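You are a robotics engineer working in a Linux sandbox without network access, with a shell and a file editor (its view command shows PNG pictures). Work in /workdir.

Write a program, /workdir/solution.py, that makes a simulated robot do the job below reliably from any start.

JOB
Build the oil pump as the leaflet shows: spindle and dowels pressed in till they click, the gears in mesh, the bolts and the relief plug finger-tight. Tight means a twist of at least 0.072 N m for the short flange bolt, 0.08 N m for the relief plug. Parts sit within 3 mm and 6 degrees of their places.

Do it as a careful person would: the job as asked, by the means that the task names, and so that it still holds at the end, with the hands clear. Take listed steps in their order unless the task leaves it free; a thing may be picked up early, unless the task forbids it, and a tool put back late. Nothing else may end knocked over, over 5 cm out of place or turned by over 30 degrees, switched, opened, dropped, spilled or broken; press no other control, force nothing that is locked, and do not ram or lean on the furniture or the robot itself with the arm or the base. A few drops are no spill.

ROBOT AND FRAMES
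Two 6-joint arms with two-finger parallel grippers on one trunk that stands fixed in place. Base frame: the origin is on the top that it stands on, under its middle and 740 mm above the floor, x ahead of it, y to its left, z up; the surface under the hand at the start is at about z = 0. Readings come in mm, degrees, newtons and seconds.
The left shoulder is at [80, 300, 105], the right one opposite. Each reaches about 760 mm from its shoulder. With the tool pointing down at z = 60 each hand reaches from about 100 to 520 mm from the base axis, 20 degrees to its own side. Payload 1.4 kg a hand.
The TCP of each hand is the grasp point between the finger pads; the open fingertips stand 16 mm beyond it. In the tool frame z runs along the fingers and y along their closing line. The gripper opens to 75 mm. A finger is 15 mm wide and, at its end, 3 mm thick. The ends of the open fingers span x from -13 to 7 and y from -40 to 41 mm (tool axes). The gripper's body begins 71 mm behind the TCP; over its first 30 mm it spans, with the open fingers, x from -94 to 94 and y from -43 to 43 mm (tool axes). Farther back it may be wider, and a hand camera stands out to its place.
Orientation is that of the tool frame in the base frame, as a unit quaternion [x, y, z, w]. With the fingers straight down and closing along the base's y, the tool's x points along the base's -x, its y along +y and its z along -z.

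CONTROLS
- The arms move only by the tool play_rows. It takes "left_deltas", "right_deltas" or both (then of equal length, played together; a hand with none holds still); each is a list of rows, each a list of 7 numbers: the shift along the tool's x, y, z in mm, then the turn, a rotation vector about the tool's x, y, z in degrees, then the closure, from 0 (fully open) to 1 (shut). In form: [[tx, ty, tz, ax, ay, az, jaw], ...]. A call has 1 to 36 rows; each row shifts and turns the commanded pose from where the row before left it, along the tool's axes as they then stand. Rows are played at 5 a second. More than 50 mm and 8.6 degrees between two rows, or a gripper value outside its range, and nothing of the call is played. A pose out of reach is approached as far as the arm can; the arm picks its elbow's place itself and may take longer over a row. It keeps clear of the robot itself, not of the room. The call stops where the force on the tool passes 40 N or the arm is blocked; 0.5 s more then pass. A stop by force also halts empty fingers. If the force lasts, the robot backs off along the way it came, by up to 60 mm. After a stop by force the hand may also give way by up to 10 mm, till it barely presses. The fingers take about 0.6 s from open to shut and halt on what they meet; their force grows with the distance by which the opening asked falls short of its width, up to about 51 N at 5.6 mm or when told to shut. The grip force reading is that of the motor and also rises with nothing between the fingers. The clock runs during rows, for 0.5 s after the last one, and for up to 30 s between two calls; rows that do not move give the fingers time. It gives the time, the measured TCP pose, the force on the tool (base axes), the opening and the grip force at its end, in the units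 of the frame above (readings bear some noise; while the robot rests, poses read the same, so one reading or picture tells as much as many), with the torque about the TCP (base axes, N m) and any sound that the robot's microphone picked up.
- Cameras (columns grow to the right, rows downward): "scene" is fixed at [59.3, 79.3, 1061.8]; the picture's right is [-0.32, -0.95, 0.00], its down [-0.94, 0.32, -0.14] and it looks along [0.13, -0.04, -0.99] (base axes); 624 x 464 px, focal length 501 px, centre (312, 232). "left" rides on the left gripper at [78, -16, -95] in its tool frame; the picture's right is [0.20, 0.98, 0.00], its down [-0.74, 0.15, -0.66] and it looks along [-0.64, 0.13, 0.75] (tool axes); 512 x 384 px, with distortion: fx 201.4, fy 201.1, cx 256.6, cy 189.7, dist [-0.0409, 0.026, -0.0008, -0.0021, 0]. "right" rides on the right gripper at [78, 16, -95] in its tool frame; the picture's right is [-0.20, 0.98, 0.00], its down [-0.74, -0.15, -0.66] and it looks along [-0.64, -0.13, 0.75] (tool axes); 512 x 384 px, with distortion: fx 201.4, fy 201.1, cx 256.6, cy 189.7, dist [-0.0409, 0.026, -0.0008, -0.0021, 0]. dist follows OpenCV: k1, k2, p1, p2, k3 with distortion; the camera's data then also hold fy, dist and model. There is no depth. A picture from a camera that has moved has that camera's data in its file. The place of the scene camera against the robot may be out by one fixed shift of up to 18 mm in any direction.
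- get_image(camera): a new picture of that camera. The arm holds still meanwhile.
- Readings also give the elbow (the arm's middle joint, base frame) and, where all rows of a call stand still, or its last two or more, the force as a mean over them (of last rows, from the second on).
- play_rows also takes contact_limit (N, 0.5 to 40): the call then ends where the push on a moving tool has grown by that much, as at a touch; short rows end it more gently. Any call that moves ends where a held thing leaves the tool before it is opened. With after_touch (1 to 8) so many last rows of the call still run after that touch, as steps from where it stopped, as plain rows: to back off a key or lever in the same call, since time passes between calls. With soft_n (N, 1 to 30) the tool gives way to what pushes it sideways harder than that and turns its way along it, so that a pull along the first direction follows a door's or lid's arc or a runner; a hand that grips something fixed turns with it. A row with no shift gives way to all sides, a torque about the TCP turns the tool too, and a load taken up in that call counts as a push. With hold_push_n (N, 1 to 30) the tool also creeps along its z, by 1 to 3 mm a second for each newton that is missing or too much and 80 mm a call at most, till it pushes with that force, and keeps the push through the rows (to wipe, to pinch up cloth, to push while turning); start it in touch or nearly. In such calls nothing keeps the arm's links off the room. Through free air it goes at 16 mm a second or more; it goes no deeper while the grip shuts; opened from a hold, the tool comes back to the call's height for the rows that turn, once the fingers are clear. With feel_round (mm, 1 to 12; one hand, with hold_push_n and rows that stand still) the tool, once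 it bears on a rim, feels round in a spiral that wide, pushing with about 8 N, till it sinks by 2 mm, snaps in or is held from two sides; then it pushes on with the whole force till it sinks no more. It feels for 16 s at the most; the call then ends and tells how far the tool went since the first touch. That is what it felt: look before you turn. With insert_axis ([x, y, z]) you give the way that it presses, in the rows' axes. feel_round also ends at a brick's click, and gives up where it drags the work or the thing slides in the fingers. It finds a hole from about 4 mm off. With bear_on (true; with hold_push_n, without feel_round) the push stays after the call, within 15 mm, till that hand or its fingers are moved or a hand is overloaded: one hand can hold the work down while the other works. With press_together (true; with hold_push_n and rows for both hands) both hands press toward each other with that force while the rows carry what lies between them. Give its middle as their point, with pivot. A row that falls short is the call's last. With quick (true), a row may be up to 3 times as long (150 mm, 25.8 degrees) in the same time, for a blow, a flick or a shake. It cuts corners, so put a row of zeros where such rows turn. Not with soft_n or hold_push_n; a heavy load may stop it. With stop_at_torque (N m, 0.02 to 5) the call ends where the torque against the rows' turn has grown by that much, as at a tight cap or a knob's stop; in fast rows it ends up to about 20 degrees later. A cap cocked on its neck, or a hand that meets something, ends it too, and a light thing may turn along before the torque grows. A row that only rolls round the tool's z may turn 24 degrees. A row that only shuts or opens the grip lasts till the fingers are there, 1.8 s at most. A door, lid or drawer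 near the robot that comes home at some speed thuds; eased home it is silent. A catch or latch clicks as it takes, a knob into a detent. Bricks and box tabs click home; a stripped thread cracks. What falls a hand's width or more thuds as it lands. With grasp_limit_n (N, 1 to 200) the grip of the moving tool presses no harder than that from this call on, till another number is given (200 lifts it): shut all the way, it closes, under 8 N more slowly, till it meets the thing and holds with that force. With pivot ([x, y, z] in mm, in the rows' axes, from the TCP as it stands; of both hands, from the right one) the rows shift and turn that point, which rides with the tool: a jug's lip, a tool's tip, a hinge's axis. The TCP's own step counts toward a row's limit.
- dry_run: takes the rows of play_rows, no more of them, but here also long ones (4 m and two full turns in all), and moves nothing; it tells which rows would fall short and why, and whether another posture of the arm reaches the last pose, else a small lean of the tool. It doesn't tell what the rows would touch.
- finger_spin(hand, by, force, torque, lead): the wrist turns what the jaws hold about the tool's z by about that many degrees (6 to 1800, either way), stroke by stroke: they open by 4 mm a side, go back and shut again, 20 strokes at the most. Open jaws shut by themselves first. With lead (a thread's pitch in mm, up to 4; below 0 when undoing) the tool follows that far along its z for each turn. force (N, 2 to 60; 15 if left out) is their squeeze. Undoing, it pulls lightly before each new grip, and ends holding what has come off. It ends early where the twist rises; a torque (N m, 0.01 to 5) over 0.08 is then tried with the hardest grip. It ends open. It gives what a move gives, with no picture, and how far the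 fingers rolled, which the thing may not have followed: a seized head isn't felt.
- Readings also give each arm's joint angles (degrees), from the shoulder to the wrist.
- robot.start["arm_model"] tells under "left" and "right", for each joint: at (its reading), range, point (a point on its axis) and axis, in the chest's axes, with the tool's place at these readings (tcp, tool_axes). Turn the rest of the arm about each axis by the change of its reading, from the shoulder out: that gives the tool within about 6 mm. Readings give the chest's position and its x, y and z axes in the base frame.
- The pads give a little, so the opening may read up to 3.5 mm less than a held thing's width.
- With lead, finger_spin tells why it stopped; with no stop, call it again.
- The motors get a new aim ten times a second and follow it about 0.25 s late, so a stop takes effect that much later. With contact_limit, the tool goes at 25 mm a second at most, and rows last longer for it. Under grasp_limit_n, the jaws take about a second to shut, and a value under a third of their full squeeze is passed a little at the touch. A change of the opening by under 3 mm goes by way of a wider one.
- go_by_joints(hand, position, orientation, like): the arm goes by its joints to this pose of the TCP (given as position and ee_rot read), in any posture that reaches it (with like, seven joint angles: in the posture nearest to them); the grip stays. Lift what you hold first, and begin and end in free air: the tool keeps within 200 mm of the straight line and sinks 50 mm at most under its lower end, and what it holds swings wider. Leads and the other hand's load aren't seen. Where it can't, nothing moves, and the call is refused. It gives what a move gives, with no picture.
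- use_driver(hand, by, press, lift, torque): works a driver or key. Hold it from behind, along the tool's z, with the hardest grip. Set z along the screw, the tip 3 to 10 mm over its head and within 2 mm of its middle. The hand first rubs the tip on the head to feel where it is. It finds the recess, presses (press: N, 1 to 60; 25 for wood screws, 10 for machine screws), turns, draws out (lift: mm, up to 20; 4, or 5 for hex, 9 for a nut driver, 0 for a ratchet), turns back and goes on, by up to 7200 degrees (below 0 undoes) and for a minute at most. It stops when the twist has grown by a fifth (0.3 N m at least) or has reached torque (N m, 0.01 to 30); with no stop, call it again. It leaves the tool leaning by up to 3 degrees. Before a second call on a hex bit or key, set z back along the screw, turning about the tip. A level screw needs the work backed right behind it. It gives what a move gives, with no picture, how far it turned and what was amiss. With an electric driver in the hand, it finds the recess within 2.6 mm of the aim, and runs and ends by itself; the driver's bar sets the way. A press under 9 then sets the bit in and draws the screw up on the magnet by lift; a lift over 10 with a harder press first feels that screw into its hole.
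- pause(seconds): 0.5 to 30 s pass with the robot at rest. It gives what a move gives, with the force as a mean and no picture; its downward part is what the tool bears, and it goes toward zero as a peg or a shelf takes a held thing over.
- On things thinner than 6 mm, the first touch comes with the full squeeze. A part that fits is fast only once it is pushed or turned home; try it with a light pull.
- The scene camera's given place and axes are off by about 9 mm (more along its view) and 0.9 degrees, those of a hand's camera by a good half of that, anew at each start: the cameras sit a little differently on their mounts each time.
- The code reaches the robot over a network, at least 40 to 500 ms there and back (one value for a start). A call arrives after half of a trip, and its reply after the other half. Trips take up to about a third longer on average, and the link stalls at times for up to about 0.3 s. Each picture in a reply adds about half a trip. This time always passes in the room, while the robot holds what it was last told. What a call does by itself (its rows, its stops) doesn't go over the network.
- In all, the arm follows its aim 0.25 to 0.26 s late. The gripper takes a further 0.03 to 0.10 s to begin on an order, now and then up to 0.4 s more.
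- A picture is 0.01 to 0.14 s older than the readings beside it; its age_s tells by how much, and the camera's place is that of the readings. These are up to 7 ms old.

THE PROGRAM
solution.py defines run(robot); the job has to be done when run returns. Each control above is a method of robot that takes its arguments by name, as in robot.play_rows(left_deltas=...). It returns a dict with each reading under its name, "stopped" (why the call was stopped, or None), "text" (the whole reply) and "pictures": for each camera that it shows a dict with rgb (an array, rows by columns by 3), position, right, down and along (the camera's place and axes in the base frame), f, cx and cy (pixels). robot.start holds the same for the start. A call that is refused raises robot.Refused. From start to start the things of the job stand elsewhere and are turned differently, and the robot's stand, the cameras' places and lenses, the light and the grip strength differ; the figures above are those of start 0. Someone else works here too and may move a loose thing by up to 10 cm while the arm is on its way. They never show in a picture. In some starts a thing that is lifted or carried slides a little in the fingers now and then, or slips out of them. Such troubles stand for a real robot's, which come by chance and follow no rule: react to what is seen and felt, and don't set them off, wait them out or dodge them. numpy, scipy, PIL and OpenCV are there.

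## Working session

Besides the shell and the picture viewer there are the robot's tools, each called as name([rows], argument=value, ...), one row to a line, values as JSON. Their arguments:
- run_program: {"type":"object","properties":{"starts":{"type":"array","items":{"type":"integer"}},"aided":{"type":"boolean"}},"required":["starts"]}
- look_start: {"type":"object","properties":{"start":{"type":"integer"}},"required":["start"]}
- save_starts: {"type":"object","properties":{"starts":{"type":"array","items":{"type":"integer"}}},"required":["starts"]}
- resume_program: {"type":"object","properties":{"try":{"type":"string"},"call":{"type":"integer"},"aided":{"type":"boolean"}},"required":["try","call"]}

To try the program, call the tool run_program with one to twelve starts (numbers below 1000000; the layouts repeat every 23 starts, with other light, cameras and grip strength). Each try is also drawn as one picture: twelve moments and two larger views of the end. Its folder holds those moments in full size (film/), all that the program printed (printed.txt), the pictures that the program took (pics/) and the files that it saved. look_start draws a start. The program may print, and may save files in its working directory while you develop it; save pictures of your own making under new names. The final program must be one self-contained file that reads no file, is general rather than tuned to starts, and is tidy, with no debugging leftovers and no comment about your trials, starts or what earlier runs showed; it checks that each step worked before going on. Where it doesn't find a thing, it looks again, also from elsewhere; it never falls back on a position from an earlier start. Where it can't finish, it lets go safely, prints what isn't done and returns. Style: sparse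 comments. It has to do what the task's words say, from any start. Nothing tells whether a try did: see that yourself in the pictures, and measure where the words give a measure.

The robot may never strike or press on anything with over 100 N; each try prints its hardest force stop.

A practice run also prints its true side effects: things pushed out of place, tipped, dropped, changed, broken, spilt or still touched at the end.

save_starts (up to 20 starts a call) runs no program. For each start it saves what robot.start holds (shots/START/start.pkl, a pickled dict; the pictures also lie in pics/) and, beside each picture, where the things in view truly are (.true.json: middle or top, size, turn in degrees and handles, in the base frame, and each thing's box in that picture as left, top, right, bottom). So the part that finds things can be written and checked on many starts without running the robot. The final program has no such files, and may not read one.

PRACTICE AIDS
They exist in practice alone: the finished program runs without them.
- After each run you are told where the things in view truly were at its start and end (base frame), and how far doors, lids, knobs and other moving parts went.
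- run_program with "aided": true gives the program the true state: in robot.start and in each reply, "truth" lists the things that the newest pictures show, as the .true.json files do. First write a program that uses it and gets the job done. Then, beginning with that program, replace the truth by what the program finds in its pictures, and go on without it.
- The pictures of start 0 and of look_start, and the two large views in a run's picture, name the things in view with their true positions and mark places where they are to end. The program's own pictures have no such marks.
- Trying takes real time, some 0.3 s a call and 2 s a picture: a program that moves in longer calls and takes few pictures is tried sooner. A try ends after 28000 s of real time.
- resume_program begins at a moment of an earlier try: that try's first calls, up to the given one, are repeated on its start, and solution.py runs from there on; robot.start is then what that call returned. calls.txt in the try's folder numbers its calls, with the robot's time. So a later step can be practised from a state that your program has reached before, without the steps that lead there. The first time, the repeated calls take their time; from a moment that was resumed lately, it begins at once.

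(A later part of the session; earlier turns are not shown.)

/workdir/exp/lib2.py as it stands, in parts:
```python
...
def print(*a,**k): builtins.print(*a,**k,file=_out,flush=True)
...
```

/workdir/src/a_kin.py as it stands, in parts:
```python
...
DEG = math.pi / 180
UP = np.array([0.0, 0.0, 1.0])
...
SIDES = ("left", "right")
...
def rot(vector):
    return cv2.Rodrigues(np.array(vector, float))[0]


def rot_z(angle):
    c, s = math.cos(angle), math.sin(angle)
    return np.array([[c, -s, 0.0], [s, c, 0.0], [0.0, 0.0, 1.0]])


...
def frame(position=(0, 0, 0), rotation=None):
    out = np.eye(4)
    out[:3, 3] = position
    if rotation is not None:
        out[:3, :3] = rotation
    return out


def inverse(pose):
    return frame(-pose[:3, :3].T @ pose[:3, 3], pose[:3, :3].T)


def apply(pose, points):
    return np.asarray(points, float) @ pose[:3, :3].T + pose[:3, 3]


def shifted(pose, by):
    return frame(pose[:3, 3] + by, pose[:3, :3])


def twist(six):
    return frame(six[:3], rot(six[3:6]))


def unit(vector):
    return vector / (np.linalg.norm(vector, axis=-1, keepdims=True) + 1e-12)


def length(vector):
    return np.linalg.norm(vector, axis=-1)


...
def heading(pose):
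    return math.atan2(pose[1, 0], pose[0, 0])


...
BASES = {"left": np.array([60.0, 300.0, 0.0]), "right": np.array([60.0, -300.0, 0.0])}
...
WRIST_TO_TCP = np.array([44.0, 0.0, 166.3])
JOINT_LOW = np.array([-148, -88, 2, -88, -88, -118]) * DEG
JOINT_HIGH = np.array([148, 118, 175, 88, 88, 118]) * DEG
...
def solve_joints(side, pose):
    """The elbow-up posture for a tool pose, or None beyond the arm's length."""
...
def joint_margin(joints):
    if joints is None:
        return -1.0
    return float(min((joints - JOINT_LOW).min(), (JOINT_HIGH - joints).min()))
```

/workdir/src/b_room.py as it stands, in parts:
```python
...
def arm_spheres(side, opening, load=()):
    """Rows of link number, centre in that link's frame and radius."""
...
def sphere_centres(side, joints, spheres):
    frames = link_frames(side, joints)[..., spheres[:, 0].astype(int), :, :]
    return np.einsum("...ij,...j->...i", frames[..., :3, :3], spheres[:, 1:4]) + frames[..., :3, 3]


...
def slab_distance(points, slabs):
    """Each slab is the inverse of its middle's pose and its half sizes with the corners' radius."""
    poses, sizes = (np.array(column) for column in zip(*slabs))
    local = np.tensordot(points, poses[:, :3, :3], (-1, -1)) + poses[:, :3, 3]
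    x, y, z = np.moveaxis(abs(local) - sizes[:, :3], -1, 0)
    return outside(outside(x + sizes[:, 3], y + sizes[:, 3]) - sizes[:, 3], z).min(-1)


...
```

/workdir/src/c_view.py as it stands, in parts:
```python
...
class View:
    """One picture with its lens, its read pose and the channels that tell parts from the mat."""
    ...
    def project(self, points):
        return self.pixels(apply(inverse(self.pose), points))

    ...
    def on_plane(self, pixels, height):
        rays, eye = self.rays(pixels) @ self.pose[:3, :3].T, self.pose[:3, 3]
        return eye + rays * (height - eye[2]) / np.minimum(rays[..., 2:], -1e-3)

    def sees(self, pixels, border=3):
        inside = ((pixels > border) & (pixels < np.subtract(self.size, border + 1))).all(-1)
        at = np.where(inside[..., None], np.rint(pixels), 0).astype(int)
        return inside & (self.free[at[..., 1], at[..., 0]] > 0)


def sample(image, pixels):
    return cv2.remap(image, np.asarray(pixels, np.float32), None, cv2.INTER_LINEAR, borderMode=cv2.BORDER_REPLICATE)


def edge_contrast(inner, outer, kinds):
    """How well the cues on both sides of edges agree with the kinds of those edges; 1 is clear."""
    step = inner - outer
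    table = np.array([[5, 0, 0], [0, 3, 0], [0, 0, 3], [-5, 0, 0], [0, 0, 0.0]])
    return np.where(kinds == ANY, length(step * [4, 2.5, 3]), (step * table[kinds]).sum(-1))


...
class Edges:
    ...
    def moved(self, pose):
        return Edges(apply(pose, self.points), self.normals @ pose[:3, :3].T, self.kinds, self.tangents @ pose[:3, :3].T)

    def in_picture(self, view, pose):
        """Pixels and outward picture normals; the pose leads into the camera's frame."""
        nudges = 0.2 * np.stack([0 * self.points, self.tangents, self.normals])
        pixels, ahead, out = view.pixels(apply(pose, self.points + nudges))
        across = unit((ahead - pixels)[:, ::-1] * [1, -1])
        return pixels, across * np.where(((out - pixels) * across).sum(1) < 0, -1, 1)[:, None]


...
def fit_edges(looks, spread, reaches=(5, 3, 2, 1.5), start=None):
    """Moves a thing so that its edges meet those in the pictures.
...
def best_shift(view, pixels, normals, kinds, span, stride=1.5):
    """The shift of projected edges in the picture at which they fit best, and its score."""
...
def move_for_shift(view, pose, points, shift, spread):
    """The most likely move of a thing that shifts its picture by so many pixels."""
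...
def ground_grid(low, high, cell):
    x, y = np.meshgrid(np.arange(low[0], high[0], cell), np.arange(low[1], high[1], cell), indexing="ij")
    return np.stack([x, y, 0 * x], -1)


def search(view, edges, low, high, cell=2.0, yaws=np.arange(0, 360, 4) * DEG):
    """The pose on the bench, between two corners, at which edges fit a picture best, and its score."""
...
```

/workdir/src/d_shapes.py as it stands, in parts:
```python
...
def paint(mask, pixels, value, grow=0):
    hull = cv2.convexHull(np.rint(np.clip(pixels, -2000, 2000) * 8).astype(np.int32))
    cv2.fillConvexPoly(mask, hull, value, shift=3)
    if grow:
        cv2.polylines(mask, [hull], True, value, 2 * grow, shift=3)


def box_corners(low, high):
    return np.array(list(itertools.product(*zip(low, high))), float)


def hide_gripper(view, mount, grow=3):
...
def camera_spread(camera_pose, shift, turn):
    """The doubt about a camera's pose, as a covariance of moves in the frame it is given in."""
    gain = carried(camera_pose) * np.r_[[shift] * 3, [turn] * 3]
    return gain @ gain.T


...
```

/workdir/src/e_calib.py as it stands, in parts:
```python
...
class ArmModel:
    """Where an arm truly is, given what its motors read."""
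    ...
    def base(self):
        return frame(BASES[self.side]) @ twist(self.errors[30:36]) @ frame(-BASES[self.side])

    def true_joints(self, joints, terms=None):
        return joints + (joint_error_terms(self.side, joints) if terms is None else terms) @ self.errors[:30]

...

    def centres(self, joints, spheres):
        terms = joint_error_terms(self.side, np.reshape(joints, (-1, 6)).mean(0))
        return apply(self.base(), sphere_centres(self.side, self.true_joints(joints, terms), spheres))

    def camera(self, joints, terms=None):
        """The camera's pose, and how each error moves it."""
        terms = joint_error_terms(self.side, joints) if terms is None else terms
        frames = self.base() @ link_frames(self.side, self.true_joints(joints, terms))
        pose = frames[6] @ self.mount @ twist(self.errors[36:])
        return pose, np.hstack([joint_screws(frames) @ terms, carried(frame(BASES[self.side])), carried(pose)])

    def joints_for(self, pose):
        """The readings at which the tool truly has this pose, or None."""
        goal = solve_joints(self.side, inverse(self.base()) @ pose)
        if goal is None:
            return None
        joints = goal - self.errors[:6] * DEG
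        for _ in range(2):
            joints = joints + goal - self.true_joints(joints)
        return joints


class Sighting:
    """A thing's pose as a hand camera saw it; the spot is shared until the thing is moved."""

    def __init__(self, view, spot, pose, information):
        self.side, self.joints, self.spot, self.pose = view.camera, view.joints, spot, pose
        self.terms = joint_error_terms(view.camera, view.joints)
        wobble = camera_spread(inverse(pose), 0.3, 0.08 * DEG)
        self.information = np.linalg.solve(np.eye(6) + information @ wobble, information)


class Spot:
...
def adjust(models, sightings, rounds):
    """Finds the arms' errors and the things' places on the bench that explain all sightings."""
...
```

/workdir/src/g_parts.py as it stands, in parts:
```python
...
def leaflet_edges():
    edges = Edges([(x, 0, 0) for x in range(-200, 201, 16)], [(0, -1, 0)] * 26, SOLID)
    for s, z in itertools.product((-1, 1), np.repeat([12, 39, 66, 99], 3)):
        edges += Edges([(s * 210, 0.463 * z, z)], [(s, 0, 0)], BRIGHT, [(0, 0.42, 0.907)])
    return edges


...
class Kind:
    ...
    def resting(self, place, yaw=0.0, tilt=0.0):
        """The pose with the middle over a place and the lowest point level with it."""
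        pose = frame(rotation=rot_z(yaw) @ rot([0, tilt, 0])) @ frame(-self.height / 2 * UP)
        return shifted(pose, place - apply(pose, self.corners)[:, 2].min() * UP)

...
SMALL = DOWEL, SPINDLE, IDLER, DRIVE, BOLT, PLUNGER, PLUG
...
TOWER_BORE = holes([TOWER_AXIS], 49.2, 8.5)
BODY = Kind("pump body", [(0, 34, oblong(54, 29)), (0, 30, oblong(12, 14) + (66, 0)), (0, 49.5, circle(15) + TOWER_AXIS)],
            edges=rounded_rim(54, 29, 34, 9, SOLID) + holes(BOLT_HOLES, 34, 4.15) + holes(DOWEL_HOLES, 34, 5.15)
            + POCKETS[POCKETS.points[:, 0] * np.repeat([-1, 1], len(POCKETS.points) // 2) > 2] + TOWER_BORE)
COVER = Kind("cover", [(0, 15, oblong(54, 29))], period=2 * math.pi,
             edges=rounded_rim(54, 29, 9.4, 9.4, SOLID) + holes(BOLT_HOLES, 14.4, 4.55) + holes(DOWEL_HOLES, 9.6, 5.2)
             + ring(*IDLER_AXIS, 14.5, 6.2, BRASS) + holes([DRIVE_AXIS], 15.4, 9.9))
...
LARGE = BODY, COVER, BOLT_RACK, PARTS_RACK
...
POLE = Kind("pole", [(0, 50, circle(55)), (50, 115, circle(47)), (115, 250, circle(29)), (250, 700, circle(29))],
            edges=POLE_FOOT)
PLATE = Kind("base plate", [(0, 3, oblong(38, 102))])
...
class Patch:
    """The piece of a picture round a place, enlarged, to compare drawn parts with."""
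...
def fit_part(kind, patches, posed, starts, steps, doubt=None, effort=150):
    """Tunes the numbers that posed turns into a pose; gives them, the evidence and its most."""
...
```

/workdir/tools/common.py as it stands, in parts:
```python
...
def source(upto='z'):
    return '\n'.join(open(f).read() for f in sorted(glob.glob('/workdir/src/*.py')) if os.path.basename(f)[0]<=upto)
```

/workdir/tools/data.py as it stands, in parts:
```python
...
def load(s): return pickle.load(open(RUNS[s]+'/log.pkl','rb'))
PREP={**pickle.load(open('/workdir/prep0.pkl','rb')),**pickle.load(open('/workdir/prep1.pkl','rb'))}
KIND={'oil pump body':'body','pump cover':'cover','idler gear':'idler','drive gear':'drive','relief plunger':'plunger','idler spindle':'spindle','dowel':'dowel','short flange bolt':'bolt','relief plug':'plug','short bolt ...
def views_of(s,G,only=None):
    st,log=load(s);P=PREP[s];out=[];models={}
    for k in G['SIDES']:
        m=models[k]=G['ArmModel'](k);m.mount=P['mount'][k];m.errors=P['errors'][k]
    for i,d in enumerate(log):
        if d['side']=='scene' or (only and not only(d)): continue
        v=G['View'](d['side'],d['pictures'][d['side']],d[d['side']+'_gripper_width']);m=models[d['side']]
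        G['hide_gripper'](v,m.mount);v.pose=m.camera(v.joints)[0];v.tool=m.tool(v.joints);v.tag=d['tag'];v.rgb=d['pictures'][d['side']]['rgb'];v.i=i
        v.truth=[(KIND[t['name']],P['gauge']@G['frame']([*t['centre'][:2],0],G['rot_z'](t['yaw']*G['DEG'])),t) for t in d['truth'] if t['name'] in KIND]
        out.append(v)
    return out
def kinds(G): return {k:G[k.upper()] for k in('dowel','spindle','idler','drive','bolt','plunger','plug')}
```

```bash
cd /workdir && grep -h -o "heard[^']*" -r runs/01*/out.txt | sort | uniq -c; python - <<'E'
p='/workdir/src/e_calib.py';s=open(p).read()
a=s.index('    def centres(');b=s.index('    def camera(')
s=s[:a]+'''    def centres(self, posture, spheres):
        return apply(self.base(), sphere_centres(self.side, posture, spheres))

'''+s[b:]
a=s.index('    def joints_for(');b=s.index('class Sighting')
s=s[:a]+'''    def posture(self, pose, give=0.0, margin=0.0):
        """True joints for a tool pose, or None; to reach it, the tool may lean outwards by give degrees."""
        pose = inverse(self.base()) @ pose
        tip = apply(pose, GRIP)
        axis = unit(np.cross(tip - BASES[self.side], UP))
        for tilt in (0, 0.5, 1, 1.5, 2, 2.5, 3, 4, 6, 9, 12, 16, 20, 25, 30):
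            if tilt <= give:
                posture = solve_joints(self.side, frame(tip, rot(tilt * DEG * axis)) @ frame(-tip) @ pose)
                if posture is not None and joint_margin(posture - self.errors[:6] * DEG) > margin * DEG:
                    return posture
        return None

    def readings(self, posture):
        joints = posture - self.errors[:6] * DEG
        for _ in range(2):
            joints = joints + posture - self.true_joints(joints)
        return joints


'''+s[b:]
open(p,'w').write(s)
p='/workdir/src/a_kin.py';s=open(p).read()
s=s.replace('''JOINT_LOW = np.array([-148, -88, 2, -88, -88, -118]) * DEG''','''GRIP = np.array([-2.0, 0.0, 12.0])
JOINT_LOW = np.array([-148, -88, 27, -88, -88, -118]) * DEG''')
s=s.replace('''    if joints is None:
        return -1.0
    return float(min((joints - JOINT_LOW).min(), (JOINT_HIGH - joints).min()))''','''    return float(min(((joints - JOINT_LOW) / [1, 1, 2, 1, 1, 1]).min(), (JOINT_HIGH - joints).min()))''')
open(p,'w').write(s)
E
cat > src/h_bench.py <<'E'


# ------------------------------------------------------- what is on the bench

class Thing:
    """Its spot is replaced whenever it may have moved."""

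    def __init__(self, kind, pose):
        self.kind, self.spot = kind, Spot(pose)

    @property
    def pose(self):
        return self.spot.pose

    def middle(self):
        return self.kind.middle(self.pose)

    def tilt(self):
        return math.acos(np.clip(self.pose[2, 2], -1, 1))


def shade(view, mask, points, grow=2):
    points = apply(inverse(view.pose), points)
    points = points[points[:, 2] > 0.42 * length(points[:, :2])]
    if len(points) > 2:
        paint(mask, view.pixels(points), 0, grow)


def matlike(cues):
    dark, solid, yellow = np.moveaxis(cues, -1, 0)
    return 1 - np.clip(np.maximum(np.maximum(solid, dark - 0.15 + solid / 2) / 0.85, abs(yellow) / 0.35), 0, 1)


def find_walls(view):
    """The mat's far edges as outward normals and offsets: the bench's back may rise there."""
    mat = (matlike(cv2.blur(view.cues, (5, 5))) > 0.6).astype(np.uint8)
    count, labels, stats, _ = cv2.connectedComponentsWithStats(cv2.morphologyEx(mat, cv2.MORPH_OPEN, np.ones((5, 5))))
    large = [k for k in range(1, count) if stats[k, cv2.CC_STAT_AREA] > 400]
    if not large:
        return []
    pixels = cv2.approxPolyDP(cv2.convexHull(np.argwhere(np.isin(labels, large))[:, ::-1]), 3, True)[:, 0].astype(float)
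    corners, walls = view.on_plane(pixels, 0)[:, :2], []
    for k in range(len(corners)):
        normal = unit((corners[k] - corners[k - 1])[::-1] * [1, -1])
        normal *= np.sign(normal @ (corners[k] - corners.mean(0)))
        if normal[0] > 0.5 and length(corners[k] - corners[k - 1]) > 500 and view.sees((pixels[k] + pixels[k - 1]) / 2):
            walls.append((normal, max(normal @ corners[k] + 30, 620)))
    return walls


class Bench:
    """Where things are, as far as the pictures have shown it."""

    LOW, HIGH, CELL = np.array([-80.0, -720.0]), np.array([720.0, 720.0]), 2.5
    BALL = unit(np.vstack([np.eye(3), -np.eye(3), box_corners([-1] * 3, [1] * 3)])) * 1.15
    SHEET = np.array([(x, y, z) for x in range(-215, 216, 43) for z in range(0, 271, 30) for y in (0.463 * z - 5, 193 - 0.26 * z)])

    def __init__(self, models):
        self.models, self.sightings, self.things, self.fitted = models, [], [], []
        self.pole, self.leaflet, self.walls, self.bare = Thing(POLE, frame()), None, [], None

    def all(self, kind):
        return [thing for thing in self.things if thing.kind is kind]

    def body(self):
        return self.all(BODY)[0]

    def missing(self, kind):
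        return kind.count - len(self.all(kind)) - sum(other is kind for other, _ in self.fitted)

    def contents(self, without=None):
        items = [(thing.kind, thing.pose) for thing in self.things + [self.pole] if thing is not without]
        items += [(PLATE, model.base() @ frame(BASES[side])) for side, model in self.models.items()]
        return items + [(kind, body.pose @ seat) for kind, seat in self.fitted for body in self.all(BODY)]

    def slabs(self, without=None):
        return [slab for kind, pose in self.contents(without) for slab in kind.slabs(pose)]

    def edges(self, kind):
        lids = [seat for other, seat in self.fitted if other is COVER and kind is BODY]
        return COVER.edges.moved(lids[0]) + TOWER_BORE if lids else kind.edges

    def prepare(self, view, without=None):
        """Gives a hand's picture its true pose and marks where it shows more than mat."""
        model = self.models[view.camera]
        view.pose = model.camera(view.joints)[0]
        view.free[:] = 1
        hide_gripper(view, model.mount)
        view.plain = view.free.copy()
        hulls = [apply(pose, hull) for kind, pose in self.contents(without) for hull in kind.hulls]
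        for side, joints in view.arms.items():
            spheres = arm_spheres(side, 40)
            spheres = spheres[(spheres[:, 4] > 15) & (spheres[:, 0] < (3 if side == view.camera else 7))]
            centres = self.models[side].centres(self.models[side].true_joints(joints), spheres)
            hulls += [centre + radius * self.BALL for centre, radius in zip(centres, spheres[:, 4])]
        if self.leaflet is not None:
            hulls.append(apply(self.leaflet, self.SHEET))
        for hull in hulls:
            shade(view, view.plain, hull)

    def sight(self, view, thing, doubt, span):
        """A sighting of a large thing near where it is thought to be, or None."""
        edges, pose = self.edges(thing.kind), inverse(view.pose) @ thing.pose
        pixels, normals = edges.in_picture(view, pose)
        if view.sees(pixels).mean() < 0.4 or length(pose[:3, 3]) > 480:
            return None
        spread = camera_spread(inverse(pose), doubt, doubt * DEG / 3)
        shift, _ = best_shift(view, pixels, normals, edges.kinds, span, 2)
        start = move_for_shift(view, pose, edges.points, shift, spread)
        move, information, found = fit_edges([(view, pose, edges)], spread, (7, 5, 4, 3, 2, 1.5), start)
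        if found < (0.65 if thing.kind in (BODY, COVER) else 0.9):
            return None
        return Sighting(view, thing.spot, pose @ twist(move), information)

    def calibrate(self, rounds=(6, 4, 4)):
        if self.sightings:
            misfits = adjust(self.models, self.sightings, rounds)
            self.sightings = [s for s, misfit in zip(self.sightings, misfits) if misfit < 40]

    def find_large(self, kind, views):
        best, score = None, 0.74
        for view in views:
            if score < 0.88:
                middle = view.on_plane(view.centre - (0, 60), 0)[:2]
                best, score = max((best, score), search(view, self.edges(kind), middle - 240, middle + 240), key=lambda hit: hit[1])
        return best

    def find_leaflet(self, view):
        pose, score = search(view, leaflet_edges(), (300, -500), (750, 500), 4.0, np.arange(-160, -19, 1.5) * DEG)
        if score > 0.62:
            self.leaflet = pose

    def fit_upright(self, views, edges, pose, span, turn):
        """Corrects the pose of something that stands on the bench from its edges in many pictures."""
        moves = [frame((x, y, 0), rot_z(yaw)) for x in np.linspace(-span, span, 17) for y in np.linspace(-span, span, 17)
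                 for yaw in np.unique(np.linspace(-turn, turn, 5))]
        scores = np.zeros(len(moves))
        sides = np.array([[apply(pose @ move, edges.points + s * edges.normals) for move in moves] for s in (-span / 9, span / 9)])
        for view in views:
            inner, outer = view.project(sides)
            agree = np.clip(edge_contrast(sample(view.cues, inner), sample(view.cues, outer), edges.kinds), 0, 1)
            facing = ((view.pose[:3, 3] - apply(pose, edges.points)) * edges.moved(pose).normals).sum(1) > 20
            scores += (agree * view.sees(inner) * (facing | (edges.points[:, 2] > 0))).sum(1)
        return pose @ moves[scores.argmax()]

    def take_in(self, views):
        """Calibrates the arms on the large things in their first pictures."""
        for view in views:
            self.prepare(view)
        for kind in LARGE:
            pose = None if self.all(kind) else self.find_large(kind, sorted(views, key=lambda view: abs(view.pose[1, 3])))
            if pose is not None:
                self.things.append(Thing(kind, pose))
        for doubt, span, rounds in ((8, 40, (1000, 100, 20, 6, 4, 4)), (3, 8, (6, 4, 4))):
            self.sightings = [s for view in views for thing in self.things
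                              if thing.kind in LARGE and (s := self.sight(view, thing, doubt, span))]
            self.calibrate(rounds)
            for view in views:
                self.prepare(view)
        self.pole.spot = Spot(self.fit_upright(views, POLE.edges, frame(), 16, 0))
        if self.leaflet is not None:
            for span, turn in ((48, 3 * DEG), (12, 1 * DEG)):
                self.leaflet = self.fit_upright(views, leaflet_edges(), self.leaflet, span, turn)

    def unexplained(self, views):
        """Places where all pictures show something small that is neither mat nor known."""
        grid, places = ground_grid(self.LOW, self.HIGH, self.CELL), []
        images = []
        for view in views:
            mat = matlike(view.cues)
            telling = (view.plain > 0) | (mat > 0.6)
            images.append(np.dstack([telling * (1 - mat), telling]).astype(np.float32))
        for height in (5, 19, 37):
            total = np.zeros(grid.shape[:2] + (2,))
            for view, image in zip(views, images):
                points = apply(inverse(view.pose), grid + height * UP)
                weight = (points[..., 2] > 0.45 * length(points)) * (length(points) < 620) * (400 / length(points)) ** 2
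                total += cv2.remap(image, view.pixels(points).astype(np.float32), None, cv2.INTER_LINEAR) * weight[..., None]
            share = total[..., 0] / (total[..., 1] + 0.05)
            if self.bare is None:
                self.bare = self.CELL * ndimage.distance_transform_edt((share < 0.5) & (total[..., 1] > 0.5))
            labels, count = ndimage.label(share > 0.55)
            for k, cut in enumerate(ndimage.find_objects(labels), 1):
                cells = grid[cut][labels[cut] == k]
                if 20 < len(cells) * self.CELL ** 2 < 3500:
                    places.append(cells.mean(0))
        return places

    def patches(self, views, place, radius, count=4):
        place = place + 15 * UP
        clear = [view for view in views if view.sees(view.project(place)) and length(view.pose[:3, 3] - place) < 620]
        around = place + 14 * self.BALL

        def worth(view):
            return sample(view.plain, view.project(around)[None]).mean() ** 2 / length(view.pose[:3, 3] - place)
        return [Patch(view, place, radius, 0.3 if len(views) == 1 else 0.5) for view in sorted(clear, key=worth)[-count:]]

    def identify(self, views, places):
        """The small part that explains the pictures round these places best, with its quality."""
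        centre = np.mean(places, 0)
        patches, tries = self.patches(views, centre, 58), []
        for kind in SMALL:
            for tilt in np.multiply(kind.tilts, DEG):
                yaws = np.arange(12) * 30 * DEG if 0 < tilt < 3 else np.arange(4) * kind.period / 4 if kind.period else [0]
                starts = [(x, y, 12 * yaw) for x, y, _ in places + [centre] for yaw in yaws]
                posed = functools.partial(resting_pose, kind, tilt)
                tries.append((*fit_part(kind, patches, posed, starts, [3, 3, 3], effort=16), kind, posed))
        fits = [(*fit_part(kind, patches, posed, [numbers], [3, 3, 3], effort=100), kind, posed)
                for numbers, _, _, kind, posed in sorted(tries, key=lambda fit: fit[1])[-5:]]
        numbers, score, most, kind, posed = max(fits, key=lambda fit: fit[1])
        return score / (most + 15), Thing(kind, posed(numbers))

    def find_small(self, views):
        for view in views:
            self.prepare(view)
        places, found = self.unexplained(views), []
        places = [place for place in places if slab_distance(place + 2 * UP, self.slabs()) > 2]
        while places:
            near = [length(place - places[0]) < 22 for place in places]
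            found.append(self.identify(views, list(itertools.compress(places, near))))
            places = [place for place, taken in zip(places, near) if not taken]
        for quality, thing in sorted(found, key=lambda hit: -hit[0]):
            if quality > 0.33 and self.missing(thing.kind) and slab_distance(thing.middle() * [1, 1, 0] + 5 * UP, self.slabs()) > 3:
                self.things.append(thing)
        return found

    def sight_small(self, views):
        """Adds the small parts to what the arms are calibrated on."""
        for thing, view in itertools.product([thing for thing in self.things if thing.kind in SMALL], views):
            corners = view.project(apply(thing.pose, thing.kind.corners))
            if not view.sees(corners, 8).all() or length(view.pose[:3, 3] - thing.middle()) > 450:
                continue
            self.prepare(view, thing)
            if sample(view.plain, corners[None]).min() == 0:
                continue
            ray = thing.middle() - view.pose[:3, 3]
            across = np.linalg.svd(ray[None])[2][1:]
            numbers, score, most = fit_part(thing.kind, [Patch(view, thing.middle(), thing.kind.radius + 20)],
                                            lambda shift: shifted(thing.pose, shift @ across), [(0, 0)], [1.5, 1.5], effort=60)
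            if score > 0.5 * most:
                slope = np.hstack([across @ thing.pose[:3, :3], np.cross(thing.kind.height / 2 * UP, across @ thing.pose[:3, :3])])
                pose = inverse(view.pose) @ shifted(thing.pose, numbers @ across)
                self.sightings.append(Sighting(view, thing.spot, pose, slope.T @ slope * (view.focal[0] / 0.3 / length(ray)) ** 2))
        self.calibrate()
E
cat >> src/g_parts.py <<'E'


def resting_pose(kind, tilt, numbers):
    return kind.resting(np.array([numbers[0], numbers[1], 0]), numbers[2] / 12, tilt)
E
cat >> tools/data.py <<'E'
def raw_views(s,G):
    st,log=load(s);out=[]
    for i,d in enumerate(log):
        if d['side']=='scene': continue
        v=G['View'](d['side'],d['pictures'][d['side']],d[d['side']+'_gripper_width']);v.tag=d['tag'];v.rgb=d['pictures'][d['side']]['rgb'];v.i=i;v.truth=d['truth']
        v.arms={k:G['joints_from_reading'](k,d[k+'_joint angles']) for k in G['SIDES']};out.append(v)
    return st,out
def gauge(G,B,truth):
    N={'pump body':'oil pump body','cover':'pump cover','bolt holder':'short bolt holder','parts holder':'pump parts holder'};A=[];Q=[]
    for th in B.things:
        for t in truth:
            if t['name']==N.get(th.kind.name): A.append(t['centre'][:2]);Q.append(G['apply'](th.pose,[19.5*(th.kind.name=='pump body'),0,0])[:2]);break
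    A,Q=np.array(A),np.array(Q);a,b=A-A.mean(0),Q-Q.mean(0);th=np.arctan2((a[:,0]*b[:,1]-a[:,1]*b[:,0]).sum(),(a*b).sum())
    return G['frame']([*Q.mean(0),0],G['rot_z'](th))@G['frame']([*-A.mean(0),0])
E
cat > tools/t4.py <<'E'
from data import *
exec(source('h'))
K=kinds(globals())
for s in eval(sys.argv[1]):
    st,vs=raw_views(s,globals());t0=time.time();sv=vs[:16]
    B=Bench({k:ArmModel(k) for k in SIDES})
    for k in SIDES: B.models[k].mount=PREP[s]['mount'][k]
    sc=View('scene',st['pictures']['scene']);B.find_leaflet(sc);B.walls=find_walls(sc);B.take_in(sv);t1=time.time()
    pickle.dump(B,open(f'/tmp/B0_{s}.pkl','wb'))
    found=B.find_small(sv);t2=time.time();pickle.dump(B,open(f'/tmp/B1_{s}.pkl','wb'));n0=len(B.sightings);B.sight_small(sv);t3=time.time()
    pickle.dump(B,open(f'/tmp/B2_{s}.pkl','wb'))
    truth=list(st['truth'])
    for v in sv:
        for t in v.truth:
            if not any(u['name']==t['name'] and length(np.subtract(u['centre'],t['centre']))<4 for u in truth): truth.append(t)
    Gg=gauge(globals(),B,truth);L=[t for t in truth if t['name']=='leaflet'][0];D=inverse(Gg@frame([*L['centre'][:2],0],rot_z(L['yaw']*DEG))@frame([0,-96.5,0]))@B.leaflet
    errs=[];miss=[]
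    for t in truth:
        k=K.get(KIND.get(t['name']))
        if k:
            e=[(length(th.middle()-apply(Gg,t['centre'])),abs(th.tilt()/DEG-t['tilt'])) for th in B.all(k)]
            if e and min(e)[0]<6 and min(e)[1]<10: errs.append(min(e)[0])
            else: miss.append((t['name'],t['centre']))
    print(s,'n',n0,len(B.sightings),'leaf',D[:2,3].round(),'%.1f'%(heading(D)/DEG),'pole',(B.pole.pose[:2,3]-Gg[:2,3]).round(1),'err %.1f %.1f'%(np.mean(errs),max(errs)),'minq %.2f'%min(q for q,t in found if t in B.things),'rej',len(found)-11,[(round(q,2).item(),t.kind.name,t.middle()[:2].round()) for q,t in found if t not in B.things and q>.25],'MISS' if miss else '',miss,[(n.round(2),round(o)) for n,o in B.walls],'t %.0f %.0f %.0f'%(t1-t0,t2-t1,t3-t2),flush=True)
E
cat > tools/par <<'E'
export OMP_NUM_THREADS=1 OPENBLAS_NUM_THREADS=1; cd /workdir/tools
python $1 "list($2)[::2]" $3 > /tmp/o0 2>&1 & python $1 "list($2)[1::2]" $3 > /tmp/o1 2>&1; wait; cat /tmp/o0 /tmp/o1
E
chmod +x tools/par; tools/par t4.py "range(23,46)"
```

```text
      3 heard: snap
Still running in the background as job /tmp/bash_jobs.1000/dc7f9e014b91 (pid 4357).
```

```bash
cat /tmp/o0 /tmp/o1 | cut -c1-330
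```

```text
23 n 21 37 leaf [-0.  3.] 0.0 pole [-4.8 -0.9] err 1.0 1.5 minq 0.43 rej 39 [(0.82, 'drive gear', array([-84., 137.])), (0.58, 'idler gear', array([  29., -642.])), (0.51, 'drive gear', array([  43., -649.])), (0.79, 'drive gear', array([117., 112.])), (0.26, 'idler gear', array([  72., -634.])), (0.61, 'bolt', array([173., -61.
25 n 19 28 leaf [-1.  0.] -0.3 pole [-5.3  1.2] err 1.4 1.9 minq 0.40 rej 138 [(0.54, 'relief plug', array([-100.,  430.])), (0.65, 'relief plug', array([   8., -617.])), (0.78, 'drive gear', array([ -18., -541.])), (0.6, 'relief plug', array([  12., -473.])), (0.88, 'spindle', array([  90., -445.])), (0.67, 'bolt', array([112.,
27 n 18 40 leaf [-1.  0.] -0.2 pole [-5.5 -0.6] err 0.8 1.3 minq 0.39 rej 12 []  [] [(array([1.  , 0.09]), 755)] t 12 38 1
29 n 20 54 leaf [0. 1.] -0.2 pole [-5.6  0.8] err 0.7 1.2 minq 0.35 rej 14 [(0.74, 'drive gear', array([ -81., -454.])), (0.62, 'bolt', array([ 0., 20.])), (0.29, 'bolt', array([ 155., -128.])), (0.69, 'drive gear', array([283., 305.])), (0.33, 'bolt', array([142., -81.])), (0.38, 'drive gear', array([-79., 131.])), (0.6, 'drive
31 n 18 38 leaf [-2. -1.] -0.5 pole [-5.3  0.1] err 0.8 1.1 minq 0.45 rej 18 [(0.42, 'bolt', array([ 99., 293.])), (0.66, 'drive gear', array([346., 251.])), (0.3, 'spindle', array([ 96., 352.])), (0.92, 'spindle', array([-147., -180.])), (0.92, 'spindle', array([-138.,  -80.])), (0.41, 'bolt', array([ 96., 292.])), (0.55, 'spin
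33 n 17 34 leaf [-1.  1.] 0.1 pole [-6.1 -0.2] err 1.3 2.1 minq 0.47 rej 42 [(0.89, 'drive gear', array([-106.,  263.])), (0.81, 'drive gear', array([-94., 699.])), (0.78, 'idler gear', array([120., 158.])), (0.54, 'bolt', array([ 102., -287.])), (0.49, 'bolt', array([ 157., -115.])), (0.78, 'spindle', array([ 166., -630.])), (0
35 n 23 54 leaf [-1.  1.] -0.6 pole [-3.3  0.1] err 0.7 1.1 minq 0.37 rej 19 [(0.89, 'drive gear', array([-94., 369.])), (0.48, 'spindle', array([  20., -350.])), (0.55, 'spindle', array([  24., -228.])), (0.56, 'spindle', array([ 22., 239.])), (0.4, 'spindle', array([ 21., 351.])), (0.65, 'drive gear', array([301., 345.])), (0.
Traceback (most recent call last):
  File "/workdir/tools/t4.py", line 10, in <module>
    found=B.find_small(sv);t2=time.time();pickle.dump(B,open(f'/tmp/B1_{s}.pkl','wb'));n0=len(B.sightings);B.sight_small(sv);t3=time.time()
  File "<string>", line 1155, in find_small
  File "<string>", line 1142, in identify
  File "<string>", line 925, in fit_part
  File "<string>", line 923, in cost
TypeError: 'int' object is not subscriptable
24 n 22 47 leaf [-1.  2.] 0.1 pole [-5.3  1. ] err 0.9 1.2 minq 0.39 rej 22 [(0.59, 'spindle', array([  30., -359.])), (0.75, 'spindle', array([  33., -226.])), (0.63, 'relief plug', array([ 221., -215.])), (0.68, 'drive gear', array([ 312., -114.])), (0.56, 'idler gear', array([-154., -323.])), (0.73, 'drive gear', array([-128.
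26 n 15 31 leaf [1. 1.] -1.1 pole [-6.  -0.5] err 0.5 1.2 minq 0.37 rej 48 [(0.6, 'relief plug', array([101.,  48.])), (0.7, 'drive gear', array([164., 246.])), (0.55, 'spindle', array([276., 358.])), (0.69, 'idler gear', array([313., 613.])), (0.52, 'bolt', array([352., 142.])), (0.42, 'idler gear', array([ 637., -600.])), (0.6
28 n 21 43 leaf [-0. -0.] -0.5 pole [-5.  -1.6] err 0.6 0.9 minq 0.44 rej 35 [(0.25, 'bolt', array([-97.,  46.])), (0.88, 'drive gear', array([-73., 176.])), (0.77, 'drive gear', array([ -61., -446.])), (0.89, 'drive gear', array([   7., -683.])), (0.48, 'spindle', array([ 79., 176.])), (0.61, 'bolt', array([ 260., -345.])), (0.
30 n 19 52 leaf [0. 1.] 0.5 pole [-4.3 -0.7] err 0.8 1.3 minq 0.51 rej 15 [(0.64, 'drive gear', array([211., -34.])), (0.65, 'drive gear', array([ 152., -735.])), (0.71, 'drive gear', array([-113.,  339.])), (0.77, 'drive gear', array([-83., 135.]))] MISS [('drive gear', [214.0, -35.0, 28.0])] [(array([ 1., -0.]), 854)] t 14 54 
Traceback (most recent call last):
  File "/workdir/tools/t4.py", line 10, in <module>
    found=B.find_small(sv);t2=time.time();pickle.dump(B,open(f'/tmp/B1_{s}.pkl','wb'));n0=len(B.sightings);B.sight_small(sv);t3=time.time()
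  File "<string>", line 1155, in find_small
  File "<string>", line 1142, in identify
  File "<string>", line 925, in fit_part
  File "<string>", line 923, in cost
TypeError: 'int' object is not subscriptable
```

```bash
cd /workdir && ls && wc -l src/*.py exp/lib*.py tools/*
```

```text
G.pkl
V.npy
exp
layouts.pkl
obs.pkl
obs_gamma.pkl
pics
prep0.pkl
prep1.pkl
runs
shots
solution.py
src
src_old
start0
tools
v
   136 src/a_kin.py
    94 src/b_room.py
   245 src/c_view.py
    78 src/d_shapes.py
   123 src/e_calib.py
    65 src/f_arm.py
   187 src/g_parts.py
   244 src/h_bench.py
    48 exp/lib0.py
    35 exp/lib1.py
    97 exp/lib2.py
    80 exp/lib3.py
     7 tools/common.py
    31 tools/data.py
    41 tools/err.py
    11 tools/err2.py
    74 tools/fing.py
    14 tools/fr.py
    86 tools/geo.py
    35 tools/lay.py
     1 tools/mk
    15 tools/mont.py
     2 tools/par
    17 tools/prep.py
    11 tools/show.py
    28 tools/sub.py
    37 tools/surv.py
    16 tools/t1.py
    24 tools/t2.py
    16 tools/t3.py
    24 tools/t4.py
    11 tools/tab.py
    15 tools/v1.py
    11 tools/v2.py
    17 tools/v3.py
  1976 total
```

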